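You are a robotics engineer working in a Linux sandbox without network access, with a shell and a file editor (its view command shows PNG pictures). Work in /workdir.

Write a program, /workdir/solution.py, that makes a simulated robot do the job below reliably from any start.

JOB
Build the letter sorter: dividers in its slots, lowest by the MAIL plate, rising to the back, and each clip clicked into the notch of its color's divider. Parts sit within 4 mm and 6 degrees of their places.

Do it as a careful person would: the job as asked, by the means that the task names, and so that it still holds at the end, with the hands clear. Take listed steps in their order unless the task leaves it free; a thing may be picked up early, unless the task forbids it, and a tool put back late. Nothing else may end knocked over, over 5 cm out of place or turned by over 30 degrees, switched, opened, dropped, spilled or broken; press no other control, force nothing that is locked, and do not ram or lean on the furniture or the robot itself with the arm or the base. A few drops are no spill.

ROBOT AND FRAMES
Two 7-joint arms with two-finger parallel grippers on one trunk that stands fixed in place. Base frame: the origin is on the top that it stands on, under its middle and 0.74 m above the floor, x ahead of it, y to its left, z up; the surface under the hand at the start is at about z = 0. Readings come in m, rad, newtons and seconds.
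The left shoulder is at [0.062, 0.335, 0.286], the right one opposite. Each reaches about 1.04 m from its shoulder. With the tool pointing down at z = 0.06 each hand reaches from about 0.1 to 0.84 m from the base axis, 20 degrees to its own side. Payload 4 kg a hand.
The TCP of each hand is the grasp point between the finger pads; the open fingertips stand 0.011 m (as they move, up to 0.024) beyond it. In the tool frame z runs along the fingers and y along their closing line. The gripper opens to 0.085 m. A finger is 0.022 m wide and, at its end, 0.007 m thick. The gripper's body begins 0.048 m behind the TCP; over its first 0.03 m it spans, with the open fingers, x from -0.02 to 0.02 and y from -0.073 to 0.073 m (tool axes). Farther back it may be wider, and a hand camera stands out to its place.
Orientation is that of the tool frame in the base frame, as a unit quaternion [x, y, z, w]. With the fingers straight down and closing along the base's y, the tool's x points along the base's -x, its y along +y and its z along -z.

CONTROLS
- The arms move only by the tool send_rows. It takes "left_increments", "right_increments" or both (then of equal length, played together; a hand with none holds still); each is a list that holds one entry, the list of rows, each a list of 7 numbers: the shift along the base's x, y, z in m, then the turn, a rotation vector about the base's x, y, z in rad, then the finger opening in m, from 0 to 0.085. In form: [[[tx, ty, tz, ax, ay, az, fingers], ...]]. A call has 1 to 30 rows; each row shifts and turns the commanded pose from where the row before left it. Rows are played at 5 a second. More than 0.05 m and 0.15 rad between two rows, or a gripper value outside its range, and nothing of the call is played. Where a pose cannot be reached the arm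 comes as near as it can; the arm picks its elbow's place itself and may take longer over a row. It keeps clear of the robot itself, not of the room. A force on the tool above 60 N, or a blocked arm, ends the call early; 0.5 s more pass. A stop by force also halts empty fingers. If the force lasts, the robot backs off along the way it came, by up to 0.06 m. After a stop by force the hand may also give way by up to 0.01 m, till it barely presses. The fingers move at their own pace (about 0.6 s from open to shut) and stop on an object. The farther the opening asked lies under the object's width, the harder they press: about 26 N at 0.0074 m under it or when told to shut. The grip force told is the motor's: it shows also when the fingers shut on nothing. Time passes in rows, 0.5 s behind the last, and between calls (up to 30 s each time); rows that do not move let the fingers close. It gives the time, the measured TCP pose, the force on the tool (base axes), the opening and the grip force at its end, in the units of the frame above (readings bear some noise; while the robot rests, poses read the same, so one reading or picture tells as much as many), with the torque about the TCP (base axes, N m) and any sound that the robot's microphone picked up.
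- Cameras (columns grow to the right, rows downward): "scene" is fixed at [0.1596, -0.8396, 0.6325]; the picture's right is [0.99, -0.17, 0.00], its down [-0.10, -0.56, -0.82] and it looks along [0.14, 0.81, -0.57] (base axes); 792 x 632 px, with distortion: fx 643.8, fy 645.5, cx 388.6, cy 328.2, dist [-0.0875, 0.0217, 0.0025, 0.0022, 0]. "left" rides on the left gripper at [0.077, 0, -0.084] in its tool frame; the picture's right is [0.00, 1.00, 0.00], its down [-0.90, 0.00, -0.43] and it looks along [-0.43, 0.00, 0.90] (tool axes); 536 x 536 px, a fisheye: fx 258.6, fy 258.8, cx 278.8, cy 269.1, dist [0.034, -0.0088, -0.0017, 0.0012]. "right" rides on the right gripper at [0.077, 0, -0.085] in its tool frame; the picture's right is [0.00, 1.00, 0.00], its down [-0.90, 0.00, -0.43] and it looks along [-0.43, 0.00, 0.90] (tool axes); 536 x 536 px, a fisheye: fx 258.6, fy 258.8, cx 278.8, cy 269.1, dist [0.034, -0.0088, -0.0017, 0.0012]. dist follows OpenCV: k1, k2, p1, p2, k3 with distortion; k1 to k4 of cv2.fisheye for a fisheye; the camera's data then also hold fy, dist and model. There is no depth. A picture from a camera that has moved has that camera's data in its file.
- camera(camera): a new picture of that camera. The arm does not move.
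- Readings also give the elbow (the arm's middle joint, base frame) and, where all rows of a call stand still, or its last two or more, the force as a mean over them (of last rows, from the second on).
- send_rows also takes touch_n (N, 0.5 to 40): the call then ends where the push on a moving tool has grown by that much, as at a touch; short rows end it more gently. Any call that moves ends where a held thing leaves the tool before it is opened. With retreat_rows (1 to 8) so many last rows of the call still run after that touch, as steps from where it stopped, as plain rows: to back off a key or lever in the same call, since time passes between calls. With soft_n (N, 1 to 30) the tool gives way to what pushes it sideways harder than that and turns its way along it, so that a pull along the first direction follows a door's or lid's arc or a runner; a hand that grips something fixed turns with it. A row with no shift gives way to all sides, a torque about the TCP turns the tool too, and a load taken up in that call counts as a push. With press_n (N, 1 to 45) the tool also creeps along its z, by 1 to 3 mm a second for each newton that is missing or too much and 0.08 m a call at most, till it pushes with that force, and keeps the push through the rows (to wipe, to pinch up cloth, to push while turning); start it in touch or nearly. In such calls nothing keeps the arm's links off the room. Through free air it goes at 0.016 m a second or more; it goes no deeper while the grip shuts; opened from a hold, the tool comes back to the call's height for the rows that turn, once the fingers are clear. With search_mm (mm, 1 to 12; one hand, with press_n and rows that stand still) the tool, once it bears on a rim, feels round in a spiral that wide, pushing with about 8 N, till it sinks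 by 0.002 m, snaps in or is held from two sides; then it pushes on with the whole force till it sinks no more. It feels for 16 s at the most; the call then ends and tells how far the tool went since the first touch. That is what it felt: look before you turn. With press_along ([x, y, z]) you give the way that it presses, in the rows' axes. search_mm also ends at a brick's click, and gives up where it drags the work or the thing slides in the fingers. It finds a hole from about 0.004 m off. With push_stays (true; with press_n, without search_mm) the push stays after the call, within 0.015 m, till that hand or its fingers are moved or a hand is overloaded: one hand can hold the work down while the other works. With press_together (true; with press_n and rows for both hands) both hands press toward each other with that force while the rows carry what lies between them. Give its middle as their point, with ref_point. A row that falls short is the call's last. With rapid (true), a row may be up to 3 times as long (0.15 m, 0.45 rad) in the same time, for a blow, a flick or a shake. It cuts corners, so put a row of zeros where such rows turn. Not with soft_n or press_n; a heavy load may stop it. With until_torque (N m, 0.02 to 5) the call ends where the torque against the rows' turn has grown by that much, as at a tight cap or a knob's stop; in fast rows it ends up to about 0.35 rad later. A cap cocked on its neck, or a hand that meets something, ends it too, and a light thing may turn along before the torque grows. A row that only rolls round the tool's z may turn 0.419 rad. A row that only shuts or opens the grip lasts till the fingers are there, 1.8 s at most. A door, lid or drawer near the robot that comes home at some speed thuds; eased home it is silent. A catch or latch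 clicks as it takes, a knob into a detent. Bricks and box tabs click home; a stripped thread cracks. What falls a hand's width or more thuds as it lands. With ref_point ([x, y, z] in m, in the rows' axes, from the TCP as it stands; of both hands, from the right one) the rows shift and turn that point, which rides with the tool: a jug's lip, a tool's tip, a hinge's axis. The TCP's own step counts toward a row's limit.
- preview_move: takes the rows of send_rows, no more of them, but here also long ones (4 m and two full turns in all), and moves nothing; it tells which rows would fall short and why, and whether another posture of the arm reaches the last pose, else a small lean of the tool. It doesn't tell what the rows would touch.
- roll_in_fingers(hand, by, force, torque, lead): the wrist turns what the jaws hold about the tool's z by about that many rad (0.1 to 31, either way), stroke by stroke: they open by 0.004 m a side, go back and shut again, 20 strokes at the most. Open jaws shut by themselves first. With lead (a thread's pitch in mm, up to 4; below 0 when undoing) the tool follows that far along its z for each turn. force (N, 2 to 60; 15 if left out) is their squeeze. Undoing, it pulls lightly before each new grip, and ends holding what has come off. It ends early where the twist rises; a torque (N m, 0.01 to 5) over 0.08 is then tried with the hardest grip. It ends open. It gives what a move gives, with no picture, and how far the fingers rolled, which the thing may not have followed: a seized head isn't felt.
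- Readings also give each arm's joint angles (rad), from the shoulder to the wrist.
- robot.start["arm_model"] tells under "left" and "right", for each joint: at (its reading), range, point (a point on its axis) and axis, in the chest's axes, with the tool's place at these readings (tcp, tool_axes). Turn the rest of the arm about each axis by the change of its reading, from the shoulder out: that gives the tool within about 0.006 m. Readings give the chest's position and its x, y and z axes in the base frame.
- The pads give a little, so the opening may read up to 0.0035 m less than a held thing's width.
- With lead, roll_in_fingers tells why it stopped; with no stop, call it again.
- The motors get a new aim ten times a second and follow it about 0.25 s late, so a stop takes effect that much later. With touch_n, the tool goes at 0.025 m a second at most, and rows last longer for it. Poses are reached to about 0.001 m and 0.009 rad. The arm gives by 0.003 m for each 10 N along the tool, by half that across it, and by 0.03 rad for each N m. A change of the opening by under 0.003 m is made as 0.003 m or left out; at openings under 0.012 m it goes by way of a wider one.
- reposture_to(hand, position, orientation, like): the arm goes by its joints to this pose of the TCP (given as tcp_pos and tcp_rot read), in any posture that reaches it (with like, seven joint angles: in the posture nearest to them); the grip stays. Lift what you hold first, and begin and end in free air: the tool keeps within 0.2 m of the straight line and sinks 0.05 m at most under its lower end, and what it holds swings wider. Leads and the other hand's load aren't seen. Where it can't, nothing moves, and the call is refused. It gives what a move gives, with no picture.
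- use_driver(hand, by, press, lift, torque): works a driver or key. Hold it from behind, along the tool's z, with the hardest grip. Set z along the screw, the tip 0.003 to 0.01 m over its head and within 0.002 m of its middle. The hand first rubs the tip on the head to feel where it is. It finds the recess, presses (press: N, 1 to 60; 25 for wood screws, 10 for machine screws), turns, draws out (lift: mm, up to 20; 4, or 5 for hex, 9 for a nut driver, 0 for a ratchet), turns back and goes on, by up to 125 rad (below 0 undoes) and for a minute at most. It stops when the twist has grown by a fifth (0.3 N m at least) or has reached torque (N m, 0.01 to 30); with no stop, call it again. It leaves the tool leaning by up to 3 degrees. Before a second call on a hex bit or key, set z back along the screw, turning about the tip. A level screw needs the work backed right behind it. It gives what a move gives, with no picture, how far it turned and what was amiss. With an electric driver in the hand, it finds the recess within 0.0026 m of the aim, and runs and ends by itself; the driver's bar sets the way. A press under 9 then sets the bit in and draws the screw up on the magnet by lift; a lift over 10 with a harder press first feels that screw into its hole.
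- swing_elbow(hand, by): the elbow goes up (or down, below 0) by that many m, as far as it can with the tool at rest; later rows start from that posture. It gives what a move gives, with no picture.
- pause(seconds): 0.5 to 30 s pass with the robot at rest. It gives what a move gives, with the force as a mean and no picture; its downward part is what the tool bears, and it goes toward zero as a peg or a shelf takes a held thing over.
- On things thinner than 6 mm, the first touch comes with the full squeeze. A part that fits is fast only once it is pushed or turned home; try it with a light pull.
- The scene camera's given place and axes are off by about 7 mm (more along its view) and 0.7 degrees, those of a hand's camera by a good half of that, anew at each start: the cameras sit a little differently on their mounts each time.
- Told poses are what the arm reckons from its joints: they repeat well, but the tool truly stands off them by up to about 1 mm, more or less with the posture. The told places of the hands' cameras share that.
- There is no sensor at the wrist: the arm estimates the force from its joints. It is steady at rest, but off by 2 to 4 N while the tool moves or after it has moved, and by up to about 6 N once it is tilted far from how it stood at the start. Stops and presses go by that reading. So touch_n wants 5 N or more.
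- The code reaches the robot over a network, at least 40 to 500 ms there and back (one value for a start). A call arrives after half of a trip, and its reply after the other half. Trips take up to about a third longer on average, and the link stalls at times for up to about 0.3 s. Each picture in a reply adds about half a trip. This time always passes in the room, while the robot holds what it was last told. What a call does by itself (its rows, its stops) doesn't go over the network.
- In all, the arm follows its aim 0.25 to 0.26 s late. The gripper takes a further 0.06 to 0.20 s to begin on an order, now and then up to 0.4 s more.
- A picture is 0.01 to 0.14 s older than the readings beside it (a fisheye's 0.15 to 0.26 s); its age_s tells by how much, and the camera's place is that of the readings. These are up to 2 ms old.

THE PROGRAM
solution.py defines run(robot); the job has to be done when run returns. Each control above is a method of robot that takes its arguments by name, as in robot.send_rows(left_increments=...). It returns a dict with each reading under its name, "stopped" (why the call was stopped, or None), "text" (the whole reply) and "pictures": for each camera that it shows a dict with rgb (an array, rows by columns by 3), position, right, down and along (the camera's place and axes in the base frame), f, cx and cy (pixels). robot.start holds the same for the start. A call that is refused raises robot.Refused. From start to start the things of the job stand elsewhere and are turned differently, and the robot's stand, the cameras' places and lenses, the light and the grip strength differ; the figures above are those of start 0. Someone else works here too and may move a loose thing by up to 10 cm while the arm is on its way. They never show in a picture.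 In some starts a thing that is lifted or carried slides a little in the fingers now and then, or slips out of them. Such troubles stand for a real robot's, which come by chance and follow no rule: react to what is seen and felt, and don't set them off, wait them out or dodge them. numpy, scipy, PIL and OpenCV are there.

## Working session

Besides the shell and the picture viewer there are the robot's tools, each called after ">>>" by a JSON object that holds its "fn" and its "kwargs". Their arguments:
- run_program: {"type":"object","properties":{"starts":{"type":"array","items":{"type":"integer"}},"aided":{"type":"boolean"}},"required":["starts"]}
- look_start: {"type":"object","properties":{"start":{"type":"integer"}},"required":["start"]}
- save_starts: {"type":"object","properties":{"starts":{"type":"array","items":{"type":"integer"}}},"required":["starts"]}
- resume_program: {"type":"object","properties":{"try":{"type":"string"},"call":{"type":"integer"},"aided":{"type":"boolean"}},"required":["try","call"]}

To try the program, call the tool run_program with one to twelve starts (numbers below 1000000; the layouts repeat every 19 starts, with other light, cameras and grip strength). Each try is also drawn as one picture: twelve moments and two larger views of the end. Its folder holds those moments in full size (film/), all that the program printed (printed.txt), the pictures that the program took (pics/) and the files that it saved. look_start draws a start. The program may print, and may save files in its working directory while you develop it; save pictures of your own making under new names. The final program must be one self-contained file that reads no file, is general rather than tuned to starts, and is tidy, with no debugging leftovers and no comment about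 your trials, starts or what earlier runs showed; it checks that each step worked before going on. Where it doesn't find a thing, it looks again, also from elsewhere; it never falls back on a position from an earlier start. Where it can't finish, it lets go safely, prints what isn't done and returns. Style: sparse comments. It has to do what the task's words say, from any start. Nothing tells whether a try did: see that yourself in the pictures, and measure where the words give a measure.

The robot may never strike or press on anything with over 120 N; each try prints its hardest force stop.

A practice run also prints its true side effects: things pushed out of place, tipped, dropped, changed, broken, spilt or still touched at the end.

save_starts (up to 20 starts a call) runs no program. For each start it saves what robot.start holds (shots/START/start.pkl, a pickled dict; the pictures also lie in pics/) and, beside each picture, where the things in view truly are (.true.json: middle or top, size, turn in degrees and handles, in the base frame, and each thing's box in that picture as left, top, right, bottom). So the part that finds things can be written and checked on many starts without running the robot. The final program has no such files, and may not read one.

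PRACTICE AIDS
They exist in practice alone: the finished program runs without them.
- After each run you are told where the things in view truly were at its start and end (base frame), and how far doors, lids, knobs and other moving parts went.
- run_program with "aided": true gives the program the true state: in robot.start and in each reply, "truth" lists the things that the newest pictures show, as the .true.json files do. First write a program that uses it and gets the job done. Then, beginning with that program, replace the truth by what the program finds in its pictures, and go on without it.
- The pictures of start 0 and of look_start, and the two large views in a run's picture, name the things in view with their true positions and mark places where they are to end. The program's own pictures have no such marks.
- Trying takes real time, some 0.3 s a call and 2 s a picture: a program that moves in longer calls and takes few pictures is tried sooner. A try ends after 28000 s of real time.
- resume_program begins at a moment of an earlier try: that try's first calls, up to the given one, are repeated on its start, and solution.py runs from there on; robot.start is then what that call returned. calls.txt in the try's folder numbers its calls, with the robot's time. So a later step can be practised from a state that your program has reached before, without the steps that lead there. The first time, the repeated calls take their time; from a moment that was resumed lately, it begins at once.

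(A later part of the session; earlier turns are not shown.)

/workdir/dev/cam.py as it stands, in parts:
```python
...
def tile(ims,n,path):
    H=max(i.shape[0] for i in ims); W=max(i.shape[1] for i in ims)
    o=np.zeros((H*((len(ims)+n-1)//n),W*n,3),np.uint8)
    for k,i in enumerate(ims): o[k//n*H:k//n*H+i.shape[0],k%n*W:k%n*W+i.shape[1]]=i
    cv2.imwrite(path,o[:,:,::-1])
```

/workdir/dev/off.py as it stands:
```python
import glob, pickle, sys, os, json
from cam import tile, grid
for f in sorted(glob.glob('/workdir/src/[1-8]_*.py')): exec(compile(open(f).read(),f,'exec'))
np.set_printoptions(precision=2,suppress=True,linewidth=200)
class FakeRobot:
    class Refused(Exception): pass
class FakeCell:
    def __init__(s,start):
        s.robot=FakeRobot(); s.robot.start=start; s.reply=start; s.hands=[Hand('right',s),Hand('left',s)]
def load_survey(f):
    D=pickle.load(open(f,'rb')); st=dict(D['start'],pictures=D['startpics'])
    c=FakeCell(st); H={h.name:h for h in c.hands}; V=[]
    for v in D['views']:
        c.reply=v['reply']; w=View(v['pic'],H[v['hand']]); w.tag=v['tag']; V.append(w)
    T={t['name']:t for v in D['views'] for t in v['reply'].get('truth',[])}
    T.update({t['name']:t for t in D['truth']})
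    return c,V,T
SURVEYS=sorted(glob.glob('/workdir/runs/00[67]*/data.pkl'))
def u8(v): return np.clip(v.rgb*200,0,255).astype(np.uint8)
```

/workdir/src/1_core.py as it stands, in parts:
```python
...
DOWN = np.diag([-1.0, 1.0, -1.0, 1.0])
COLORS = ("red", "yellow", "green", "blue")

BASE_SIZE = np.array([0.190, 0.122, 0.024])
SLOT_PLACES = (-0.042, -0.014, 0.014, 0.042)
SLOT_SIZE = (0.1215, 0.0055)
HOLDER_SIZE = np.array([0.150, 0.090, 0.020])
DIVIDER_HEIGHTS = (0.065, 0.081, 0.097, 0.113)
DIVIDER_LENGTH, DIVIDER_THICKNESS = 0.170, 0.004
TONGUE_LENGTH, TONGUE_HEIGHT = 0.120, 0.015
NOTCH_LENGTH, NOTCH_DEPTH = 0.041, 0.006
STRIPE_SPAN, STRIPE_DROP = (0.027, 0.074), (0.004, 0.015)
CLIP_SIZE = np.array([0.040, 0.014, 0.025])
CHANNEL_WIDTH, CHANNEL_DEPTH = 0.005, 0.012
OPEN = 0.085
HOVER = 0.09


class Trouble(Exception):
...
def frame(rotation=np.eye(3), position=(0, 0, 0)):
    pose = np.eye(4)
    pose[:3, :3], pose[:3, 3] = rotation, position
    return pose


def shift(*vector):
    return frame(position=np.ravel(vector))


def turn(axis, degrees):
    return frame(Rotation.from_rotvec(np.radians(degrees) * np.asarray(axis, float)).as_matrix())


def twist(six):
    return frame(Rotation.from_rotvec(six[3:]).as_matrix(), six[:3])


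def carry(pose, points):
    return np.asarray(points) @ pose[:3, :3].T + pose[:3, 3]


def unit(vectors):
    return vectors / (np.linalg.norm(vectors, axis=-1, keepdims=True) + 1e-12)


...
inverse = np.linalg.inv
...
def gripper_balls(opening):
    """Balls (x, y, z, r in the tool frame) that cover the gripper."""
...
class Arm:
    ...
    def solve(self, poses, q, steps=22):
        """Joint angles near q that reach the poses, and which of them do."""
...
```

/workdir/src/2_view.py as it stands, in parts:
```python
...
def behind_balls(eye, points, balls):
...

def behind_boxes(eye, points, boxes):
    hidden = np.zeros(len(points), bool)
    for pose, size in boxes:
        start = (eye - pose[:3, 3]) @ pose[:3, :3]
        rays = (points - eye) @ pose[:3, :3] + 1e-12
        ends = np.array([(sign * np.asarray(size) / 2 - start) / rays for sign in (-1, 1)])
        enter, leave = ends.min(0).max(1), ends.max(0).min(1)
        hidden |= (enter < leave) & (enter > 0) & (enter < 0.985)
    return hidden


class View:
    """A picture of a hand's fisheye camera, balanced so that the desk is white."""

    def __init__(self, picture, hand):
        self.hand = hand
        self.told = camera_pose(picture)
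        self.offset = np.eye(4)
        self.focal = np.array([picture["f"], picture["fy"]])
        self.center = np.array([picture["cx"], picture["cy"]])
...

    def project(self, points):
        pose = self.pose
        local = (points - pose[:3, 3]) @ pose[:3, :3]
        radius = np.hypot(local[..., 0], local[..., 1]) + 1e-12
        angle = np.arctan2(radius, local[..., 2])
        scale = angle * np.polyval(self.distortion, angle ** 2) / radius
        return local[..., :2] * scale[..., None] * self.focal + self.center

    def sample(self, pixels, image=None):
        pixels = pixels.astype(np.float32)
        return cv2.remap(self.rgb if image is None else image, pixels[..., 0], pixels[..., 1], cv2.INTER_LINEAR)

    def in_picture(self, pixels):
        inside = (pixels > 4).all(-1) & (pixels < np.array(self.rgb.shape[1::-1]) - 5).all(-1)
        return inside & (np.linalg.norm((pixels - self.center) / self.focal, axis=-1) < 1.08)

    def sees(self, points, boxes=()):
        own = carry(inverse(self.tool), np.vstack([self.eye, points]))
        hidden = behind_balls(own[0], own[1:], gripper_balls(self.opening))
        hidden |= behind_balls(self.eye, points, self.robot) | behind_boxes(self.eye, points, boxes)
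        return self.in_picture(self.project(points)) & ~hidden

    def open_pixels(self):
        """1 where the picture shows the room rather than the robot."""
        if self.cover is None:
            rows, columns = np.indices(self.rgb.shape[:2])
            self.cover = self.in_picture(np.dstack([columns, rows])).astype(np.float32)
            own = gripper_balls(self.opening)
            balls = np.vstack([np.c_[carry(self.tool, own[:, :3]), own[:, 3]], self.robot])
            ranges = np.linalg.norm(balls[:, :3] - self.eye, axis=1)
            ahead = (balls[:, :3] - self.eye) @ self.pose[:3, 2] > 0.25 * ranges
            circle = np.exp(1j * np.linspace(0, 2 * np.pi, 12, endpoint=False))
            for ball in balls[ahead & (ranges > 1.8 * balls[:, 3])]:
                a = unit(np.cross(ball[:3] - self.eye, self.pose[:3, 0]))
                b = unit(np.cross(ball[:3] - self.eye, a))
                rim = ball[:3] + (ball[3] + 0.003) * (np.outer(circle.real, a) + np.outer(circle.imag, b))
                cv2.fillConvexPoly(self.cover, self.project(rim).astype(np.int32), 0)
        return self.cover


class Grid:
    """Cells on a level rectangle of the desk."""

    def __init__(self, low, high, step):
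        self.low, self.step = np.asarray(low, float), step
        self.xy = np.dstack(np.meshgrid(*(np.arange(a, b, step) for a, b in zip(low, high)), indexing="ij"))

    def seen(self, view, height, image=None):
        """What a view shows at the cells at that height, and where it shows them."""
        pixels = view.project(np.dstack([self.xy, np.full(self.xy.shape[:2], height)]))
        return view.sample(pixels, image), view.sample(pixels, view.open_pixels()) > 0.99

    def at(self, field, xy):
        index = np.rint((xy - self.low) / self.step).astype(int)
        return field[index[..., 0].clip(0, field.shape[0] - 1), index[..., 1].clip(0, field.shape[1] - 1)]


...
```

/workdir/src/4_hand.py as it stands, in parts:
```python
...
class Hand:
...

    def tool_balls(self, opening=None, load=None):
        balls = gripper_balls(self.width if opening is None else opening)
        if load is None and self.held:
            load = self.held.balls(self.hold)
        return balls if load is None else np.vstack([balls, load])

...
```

View /workdir/tmp/a.png

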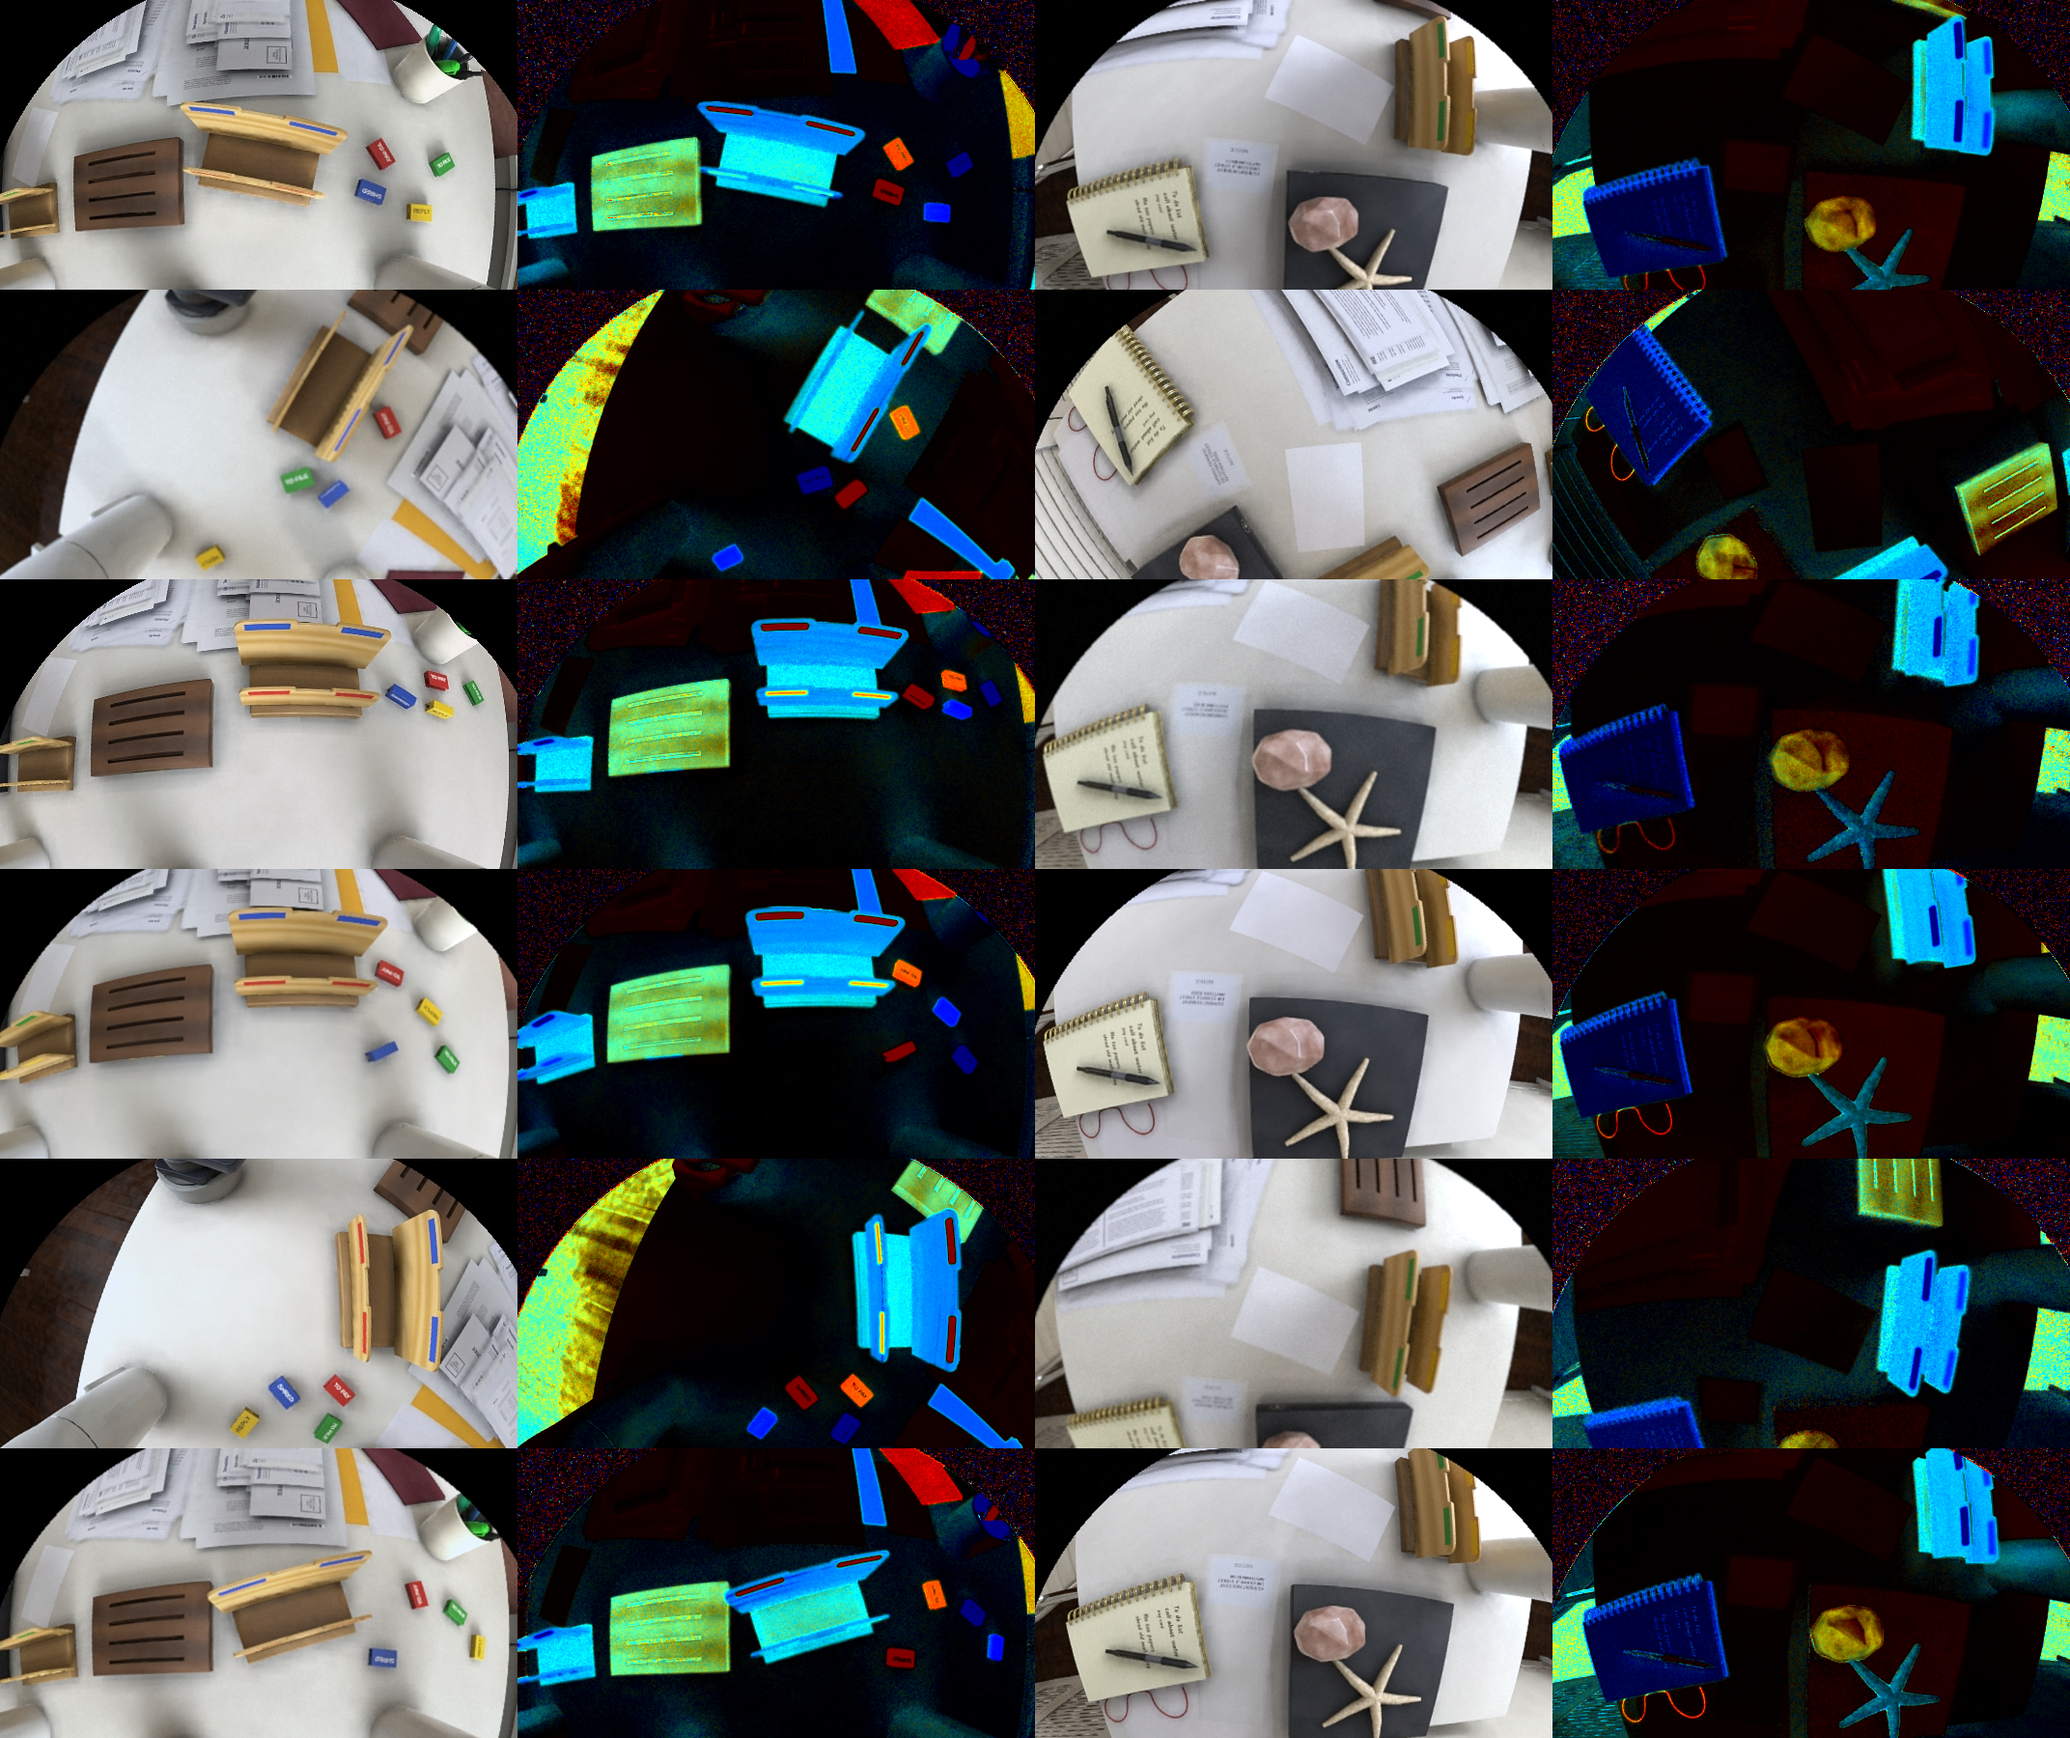

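```bash
cd /workdir; python - <<'E'
s=open('src/2_view.py').read()
a=s.index('def behind_boxes'); b=s.index('class View')
s=s[:a]+'''def first_hits(eye, points, boxes):
    """The box that each ray from the eye through a point meets first, or -1."""
    poses, halves = np.array([pose for pose, _ in boxes]), np.array([size for _, size in boxes])[:, None] / 2
    start = (eye - poses[:, None, :3, 3]) @ poses[:, :3, :3]
    rays = (points - eye) @ poses[:, :3, :3] + 1e-12
    near, far = (-halves - start) / rays, (halves - start) / rays
    enter, leave = np.minimum(near, far).max(2), np.maximum(near, far).min(2)
    enter[(enter > leave) | (enter < 0)] = np.inf
    return np.where(np.isfinite(enter.min(0)), enter.argmin(0), -1)


def likeness(rgb, paint):
    """How much each pixel looks like the paint; for a slot, how dark it is."""
    if paint == "slot":
        return -np.log(rgb.mean(-1) + 0.03)
    lowest, highest, saturation = PAINTS[paint]
    red, green, blue = np.moveaxis(np.log(rgb + 0.03), -1, 0)
    hue = np.degrees(np.arctan2(blue - green, red - green))
    within = np.clip(np.minimum(hue - lowest, highest - hue) / 4 + 0.5, 0, 1)
    return within * np.clip(2 * np.hypot(red - green, blue - green) / saturation - 1, 0, 1)


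'''+s[b:]
a=s.index('    def sees('); b=s.index('    def open_pixels')
s=s[:a]+'''    def sees(self, points):
        own = carry(inverse(self.tool), np.vstack([self.eye, points]))
        hidden = behind_balls(own[0], own[1:], gripper_balls(self.opening)) | behind_balls(self.eye, points, self.robot)
        return self.in_picture(self.project(points)) & ~hidden

'''+s[b:]
s=s[:s.index('class Grid')].rstrip()+'\n'
open('src/2_view.py','w').write(s)
s=open('src/1_core.py').read()
s=s.replace('''COLORS = ("red", "yellow", "green", "blue")
''','''COLORS = ("red", "yellow", "green", "blue")
# Hue range in degrees, and the saturation from which a pixel counts fully.
PAINTS = {"red": (-36, 6, 0.7), "yellow": (-96, -75, 0.7), "green": (-165, -98, 0.4), "blue": (75, 150, 0.35),
          "wood": (-76, -58, 0.35), "brown": (-49, -12, 0.2)}
''')
open('src/1_core.py','w').write(s)
E
cat > src/3_parts.py <<'E'


# ---------------------------------------------------------------- the parts

class Part:
    """A rigid thing made of painted blocks (center, size, paint)."""

    def __init__(self, name, pose, blocks, spacing):
        self.name, self.pose, self.blocks = name, pose, blocks
        rows = []
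        for index, (center, size, _) in enumerate(blocks):
            for axis, a, b in itertools.product(range(3), (-0.5, 0.5), (-0.5, 0.5)):
                count = int(size[axis] / spacing)
                for share in (np.arange(count) + 0.5) / max(count, 1) - 0.5:
                    rows.append((*(center + np.roll((share, a, b), axis) * size), axis, index))
        rows = np.array(rows)
        self.edges = rows[self.is_sharp(rows[:, :3])]
        corners = np.array([center + sign * np.array(size) / 2 for center, size, _ in blocks for sign in (-1, 1)])
        self.middle, self.size = (corners.max(0) + corners.min(0)) / 2, np.ptp(corners, axis=0)

    def is_sharp(self, points):
        return np.ones(len(points), bool)

    def box(self):
        return self.pose @ shift(self.middle), self.size

    def corners(self):
        return carry(self.pose, self.middle + self.size * list(itertools.product((-0.5, 0.5), repeat=3)))

    def balls(self, hold):
        """Balls in the tool frame that stand for the part while it is held."""
        radius = self.size.min() / 2
        spans = [np.linspace(radius - side / 2, side / 2 - radius, int(side / 0.02) + 2) for side in self.size]
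        centers = np.unique(list(itertools.product(*spans)), axis=0) + self.middle
        return np.c_[carry(hold, centers), np.full(len(centers), radius)]


class Base(Part):
    """The origin is under its middle, x runs along the slots, and the MAIL plate faces -y."""

    def __init__(self, pose):
        top = BASE_SIZE[2]
        slots = [((0, y, top), (*SLOT_SIZE, 2e-5), "slot") for y in SLOT_PLACES]
        super().__init__("base", pose, [((0, 0, top / 2), BASE_SIZE, "brown"), *slots], 0.0027)

    def seat(self, divider):
        y = SLOT_PLACES[DIVIDER_HEIGHTS.index(divider.height)]
        return self.pose @ shift(0, y, BASE_SIZE[2] - TONGUE_HEIGHT + divider.height)


class Divider(Part):
    """The origin is in the middle of its top line, x runs along it and z points up."""

    def __init__(self, color, height, pose):
        self.color, self.height = color, height
        ear, board = (DIVIDER_LENGTH - NOTCH_LENGTH) / 2, height - TONGUE_HEIGHT - NOTCH_DEPTH
        blocks = [((0, 0, -NOTCH_DEPTH - board / 2), (DIVIDER_LENGTH, DIVIDER_THICKNESS, board), "wood"),
                  ((0, 0, TONGUE_HEIGHT / 2 - height), (TONGUE_LENGTH, DIVIDER_THICKNESS, TONGUE_HEIGHT), "wood")]
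        for side in (-1, 1):
            blocks.append(((side * (NOTCH_LENGTH + ear) / 2, 0, -NOTCH_DEPTH / 2),
                           (ear, DIVIDER_THICKNESS, NOTCH_DEPTH), "wood"))
            blocks.append(((side * STRIPE_PLACE, 0, -STRIPE_DROP),
                           (STRIPE_SIZE[0], DIVIDER_THICKNESS + 2e-5, STRIPE_SIZE[1]), color))
        super().__init__(f"{color} divider", pose, blocks, 0.003)

    def is_sharp(self, points):
        return (DIVIDER_LENGTH / 2 - np.abs(points[:, 0]) > 0.008) | (points[:, 2] < -0.008)

    def seat(self):
        return self.pose @ shift(0, 0, CLIP_SIZE[2] / 2 - NOTCH_DEPTH - CHANNEL_DEPTH)


class Clip(Part):
    """The origin is in its middle, x runs along the channel and z points to the closed side."""

    def __init__(self, color, pose):
        self.color = color
        length, width, height = CLIP_SIZE
        wall = (width - CHANNEL_WIDTH) / 2
        blocks = [((0, 0, CHANNEL_DEPTH / 2), (length, width, height - CHANNEL_DEPTH), color)]
        blocks += [((0, side * (width - wall) / 2, (CHANNEL_DEPTH - height) / 2), (length, wall, CHANNEL_DEPTH), color)
                   for side in (-1, 1)]
        super().__init__(f"{color} clip", pose, blocks, 0.0015)

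    @property
    def stands(self):
        return self.pose[2, 2] > 0.7


# ---------------------------------------------------------------- fitting parts to pictures

class Outline:
    """The points of a part's painted edges that a view should show."""

    def __init__(self, view, part, scene, paints):
        self.view, self.part = view, part
        scene = [part] + [other for other in scene if other is not part]
        boxes = [(item.pose @ shift(center), size) for item in scene for center, size, _ in item.blocks]
        painted = np.array([paint for item in scene for *_, paint in item.blocks] + ["room"])
        edges = part.edges[np.isin(painted[part.edges[:, 4].astype(int)], paints or painted)]
        self.local, self.axis, self.block = edges[:, :3], edges[:, 3].astype(int), edges[:, 4].astype(int)
        points, _, normals = self.geometry()
        inner, outer = (first_hits(view.eye, points + side * 1e-4 * normals, boxes) for side in (-1, 1))
        keep = (inner == self.block) & (painted[outer] != painted[self.block])
        keep &= (painted[self.block] != "wood") | ~np.isin(outer, np.flatnonzero(painted[:len(part.blocks)] != "wood"))
        keep[keep] = view.sees(points[keep])
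        self.local, self.axis, self.block = self.local[keep], self.axis[keep], self.block[keep]
        self.paints = painted[self.block]

    def geometry(self):
        """The points, their edges' directions, and the outward directions across the line of sight."""
        pose = self.part.pose
        points, along = carry(pose, self.local), pose[:3, :3].T[self.axis]
        centers = carry(pose, [center for center, *_ in self.part.blocks])[self.block]
        normals = unit(np.cross(points - self.view.eye, along))
        return points, along, normals * np.sign((normals * (points - centers)).sum(1, keepdims=True))

    def measure(self, reach):
        """Search across each edge for the paint's border, up to `reach` pixels away."""
        self.points, along, self.normals = self.geometry()
        rays = self.points - self.view.eye
        self.pixel = np.linalg.norm(rays, axis=1) / self.view.focal.mean()
        steps = np.arange(-reach - 2, reach + 2.1, 0.5)
        line = self.points[:, None] + (self.pixel[:, None] * steps)[..., None] * self.normals[:, None]
        beside = (self.pixel[:, None] * np.cross(self.normals, unit(rays)))[:, None]
        rgb = np.mean([self.view.sample(self.view.project(line + k * beside)) for k in (-0.8, 0, 0.8)], 0)
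        like = np.zeros(rgb.shape[:2])
        for paint in set(self.paints):
            like[self.paints == paint] = likeness(rgb[self.paints == paint], paint)
        border = np.clip(like[:, :-8] - like[:, 8:], 0, 1)
        slope = np.linalg.norm(rgb[:, 2:] - rgb[:, :-2], axis=2)
        best = (border * slope[:, 3:-3] * np.exp(-0.5 * (steps[4:-4] / reach) ** 2)).argmax(1)
        rows = np.arange(len(best))
        before, peak, after = (slope[rows, best + k] for k in (2, 3, 4))
        self.miss = steps[best + 4] + np.clip(0.25 * (after - before) / np.maximum(2 * peak - before - after, 1e-6),
                                              -0.5, 0.5)
        self.strength = border[rows, best] * np.where(self.paints == "brown", 0.3, 1)
        self.found = border[rows, best] > 0.25

    def jacobian(self, owner):
        if owner is self.part:
            pose, sign = owner.pose, 1
        elif owner is self.view or owner is self.view.hand:
            pose, sign = self.view.pose, -1
        else:
            return np.zeros((len(self.points), 6))
        normals = self.normals @ pose[:3, :3]
        return sign * np.hstack([normals, np.cross(carry(inverse(pose), self.points), normals)]) / self.pixel[:, None]


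def leeway(millimeters, degrees):
    return np.r_[np.ones(3) * millimeters / 1000, np.ones(3) * np.radians(degrees)] + 1e-6


def fit(views, parts, scene, free, reach=10, paints=None):
    """Move the owners in `free` (parts, views or hands, each within its leeway) till the parts match the views.

    Returns for each part the share of its outline that was found in place."""
    weights = 1 / np.concatenate(list(free.values())) ** 2
    moved = np.zeros(len(weights))
    for reach in (reach, reach, reach / 2, reach / 2, 3, 2, 2):
        outlines = [Outline(view, part, scene, paints) for view in views for part in parts]
        outlines = [outline for outline in outlines if len(outline.local)]
        if not outlines:
            break
        for outline in outlines:
            outline.measure(np.ceil(reach))
        miss = np.concatenate([outline.miss for outline in outlines])
        strength = np.concatenate([outline.strength * outline.found for outline in outlines])
        jacobian = np.block([[outline.jacobian(owner) for owner in free] for outline in outlines])
        step = np.zeros(len(weights))
        for scale in (reach, reach / 2, reach / 4, reach / 4):
            weighted = jacobian.T * strength / (1 + ((miss - jacobian @ step) / scale) ** 2) ** 2 / EDGE_NOISE ** 2
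            step = np.linalg.solve(weighted @ jacobian + np.diag(weights), weighted @ miss - weights * moved)
        moved += step
        for owner, six in zip(free, step.reshape(-1, 6)):
            owner.nudge(twist(six))
    shares = []
    for part in parts:
        hits = [hit for outline in outlines if outline.part is part
                for hit in outline.found & (np.abs(outline.miss) < 1.5)]
        shares.append(sum(hits) / (len(hits) + 10))
    return shares
E
python - <<'E'
s=open('/workdir/src/1_core.py').read()
s=s.replace("STRIPE_SPAN, STRIPE_DROP = (0.027, 0.074), (0.004, 0.015)","STRIPE_SIZE, STRIPE_PLACE, STRIPE_DROP = (0.047, 0.011), 0.0505, 0.0095")
s=s.replace("HOVER = 0.09\n","HOVER = 0.09\nEDGE_NOISE = 1.5\n").replace("HOLDER_SIZE = np.array([0.150, 0.090, 0.020])\n","")
open('/workdir/src/1_core.py','w').write(s)
s=open('/workdir/src/2_view.py').read()
s=s.replace('''    def project(self''','''    def nudge(self, motion):
        self.offset = self.offset @ motion

    def project(self''')
open('/workdir/src/2_view.py','w').write(s)
s=open('/workdir/src/3_parts.py').read()
s=s.replace('''    def box(self):''','''    def nudge(self, motion):
        self.pose = self.pose @ motion

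    def box(self):''')
open('/workdir/src/3_parts.py','w').write(s)
s=open('/workdir/src/4_hand.py').read()
s=s.replace('''    def tool_balls(self''','''    def nudge(self, motion):
        self.correction = self.correction @ motion

    def tool_balls(self''')
open('/workdir/src/4_hand.py','w').write(s)
E
cat >> dev/off.py <<'E'
def draw(view,parts,scene,zoom=3,size=None,paints=None):
    os_=[Outline(view,p,scene,paints) for p in parts]; os_=[o for o in os_ if len(o.local)]
    im=cv2.resize(u8(view),None,fx=zoom,fy=zoom,interpolation=cv2.INTER_CUBIC)
    pts=[]
    for o in os_:
        o.measure(3)
        uv=(view.project(o.points)+0.5)*zoom-0.5; pts.append(uv)
        for p,f,m in zip(uv,o.found,o.miss):
            cv2.circle(im,(int(p[0]*16),int(p[1]*16)),14,(0,255,255) if f and abs(m)<1.5 else (255,0,255),-1,cv2.LINE_AA,4)
    if size:
        c=np.vstack(pts).mean(0).astype(int) if pts else np.array(im.shape[:2])//2
        im=np.pad(im,((size,size),(size,size),(0,0)))[c[1]+size//2:c[1]+size+size//2,c[0]+size//2:c[0]+size+size//2]
    return im
def six(p): return np.r_[p[:3,3]*1000,np.degrees(Rotation.from_matrix(p[:3,:3]).as_rotvec())]
def true_base(T):
    b=T['letter sorter base']; return shift(b['centre'][0],b['centre'][1],0)@turn(Z,b['yaw'])
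E
cat > dev/t4.py <<'E'
exec(open('/workdir/dev/off.py').read())
import time
for f in SURVEYS:
    c,V,T=load_survey(f); B=true_base(T)
    for h in c.hands:
        base=Base(B.copy()); W=[v for v in V if v.tag=='calib' and v.hand is h]; t=time.time()
        s0=fit(W,[base],[],{base:leeway((10,10,0),(0,0,5)),h:leeway(4,0.4)},14)
        free={base:leeway((10,10,0.3),(0.05,0.05,5)),h:leeway(4,0.4)}; free.update({v:leeway(0.4,0.08) for v in W})
        s=fit(W,[base],[],free,4,['slot'])
        nominal=shift(0.0767,0,-0.085)@frame(Rotation.from_euler('xyz',(-25.5,0,90),degrees=True).as_matrix())
        print(f[-18:-9],h.name,len(W),'%.2f %.2f'%(s0[0],s[0]),'base',six(inverse(B)@base.pose),'corr',six(h.correction),'%.1fs'%(time.time()-t))
        print('       offs',np.array([np.abs(six(v.offset)[:3]).max() for v in W]),np.array([np.abs(six(v.offset)[3:]).max() for v in W]))
        if f==SURVEYS[1] and h.name=='right': tile([draw(v,[base],[],3,900) for v in W],2,'/workdir/tmp/a.png')
E
cd dev; python t4.py
```

```text
06_start2 right 4 0.91 0.95 base [-0.24  0.86 -0.   -0.    0.   -0.03] corr [ 0.55  0.89 -1.99  0.31 -0.23  0.14] 0.6s
       offs [0.07 0.1  0.03 0.15] [0.01 0.01 0.01 0.02]
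06_start2 left 3 0.94 0.94 base [-0.17 -0.31 -0.01 -0.    0.   -0.11] corr [ 0.17 -3.2   5.34 -0.26  0.22  0.08] 0.4s
       offs [0.18 0.11 0.23] [0.02 0.01 0.02]
07_start0 right 4 0.93 0.95 base [-0.44 -0.44  0.    0.01  0.01 -0.09] corr [-2.    3.32 -6.56 -0.04 -0.16  0.01] 0.5s
       offs [0.17 0.08 0.17 0.08] [0.02 0.01 0.01 0.02]
07_start0 left 4 0.90 0.93 base [ 0.02 -0.31 -0.   -0.01  0.   -0.29] corr [ 4.99 -2.28  2.43 -0.44  0.25 -0.58] 0.5s
       offs [0.08 0.07 0.11 0.12] [0.02 0.01 0.01 0.02]
7_start11 right 4 0.87 0.86 base [-0.25 -0.43  0.   -0.01 -0.01 -0.19] corr [-2.43  0.71 -0.67  0.37  0.03 -0.44] 0.5s
       offs [0.16 0.19 0.04 0.16] [0.01 0.02 0.01 0.02]
7_start11 left 3 0.92 0.92 base [-0.51 -0.57  0.01 -0.    0.   -0.28] corr [-0.48 -2.52  3.81 -0.34 -0.38 -0.01] 0.4s
       offs [0.09 0.21 0.22] [0.02 0.03 0.02]
7_start17 right 4 0.90 0.94 base [ 0.04 -1.51 -0.01 -0.01 -0.    0.03] corr [ 0.25  1.53 -1.88 -0.05  0.22  0.05] 0.5s
       offs [0.11 0.1  0.06 0.08] [0.01 0.02 0.01 0.02]
7_start17 left 4 0.88 0.88 base [ 1.02 -0.49  0.   -0.01  0.   -0.31] corr [-4.67 -1.87 10.01 -0.09 -0.51 -0.1 ] 0.5s
       offs [0.04 0.11 0.09 0.18] [0.01 0.01 0.01 0.02]
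7_start22 right 4 0.90 0.94 base [-0.3   0.89  0.    0.    0.01 -0.41] corr [-2.02  4.94  0.82 -0.07  0.36  0.31] 0.5s
       offs [0.03 0.09 0.14 0.2 ] [0.03 0.02 0.03 0.02]
7_start22 left 4 0.89 0.94 base [-0.36  0.47  0.    0.01  0.02  0.02] corr [ 0.12  3.75  2.86 -0.1   0.36 -0.6 ] 0.5s
       offs [0.28 0.18 0.13 0.23] [0.02 0.03 0.04 0.05]
07_start4 right 4 0.90 0.93 base [ 0.41 -0.2  -0.01 -0.01  0.01 -0.14] corr [ 0.81 -4.05  6.45  0.05  0.25  0.02] 0.5s
       offs [0.14 0.09 0.08 0.16] [0.02 0.01 0.01 0.01]
07_start4 left 4 0.91 0.92 base [ 0.38 -0.02  0.01 -0.01  0.   -0.04] corr [ 0.25 -3.41 -1.54 -0.22 -0.1   0.08] 0.5s
       offs [0.05 0.13 0.12 0.17] [0.   0.02 0.02 0.02]
07_start8 right 4 0.93 0.96 base [-0.56  0.43 -0.01 -0.01 -0.    0.08] corr [ 2.87  0.78 -4.33 -0.29  0.19 -0.74] 0.5s
       offs [0.09 0.09 0.1  0.14] [0.01 0.01 0.01 0.01]
07_start8 left 4 0.94 0.96 base [ 0.29 -0.01  0.   -0.   -0.01 -0.02] corr [-0.72 -5.74 -4.39 -0.49 -0.04  0.16] 0.5s
       offs [0.04 0.04 0.06 0.05] [0.01 0.01 0.01 0.01]
```

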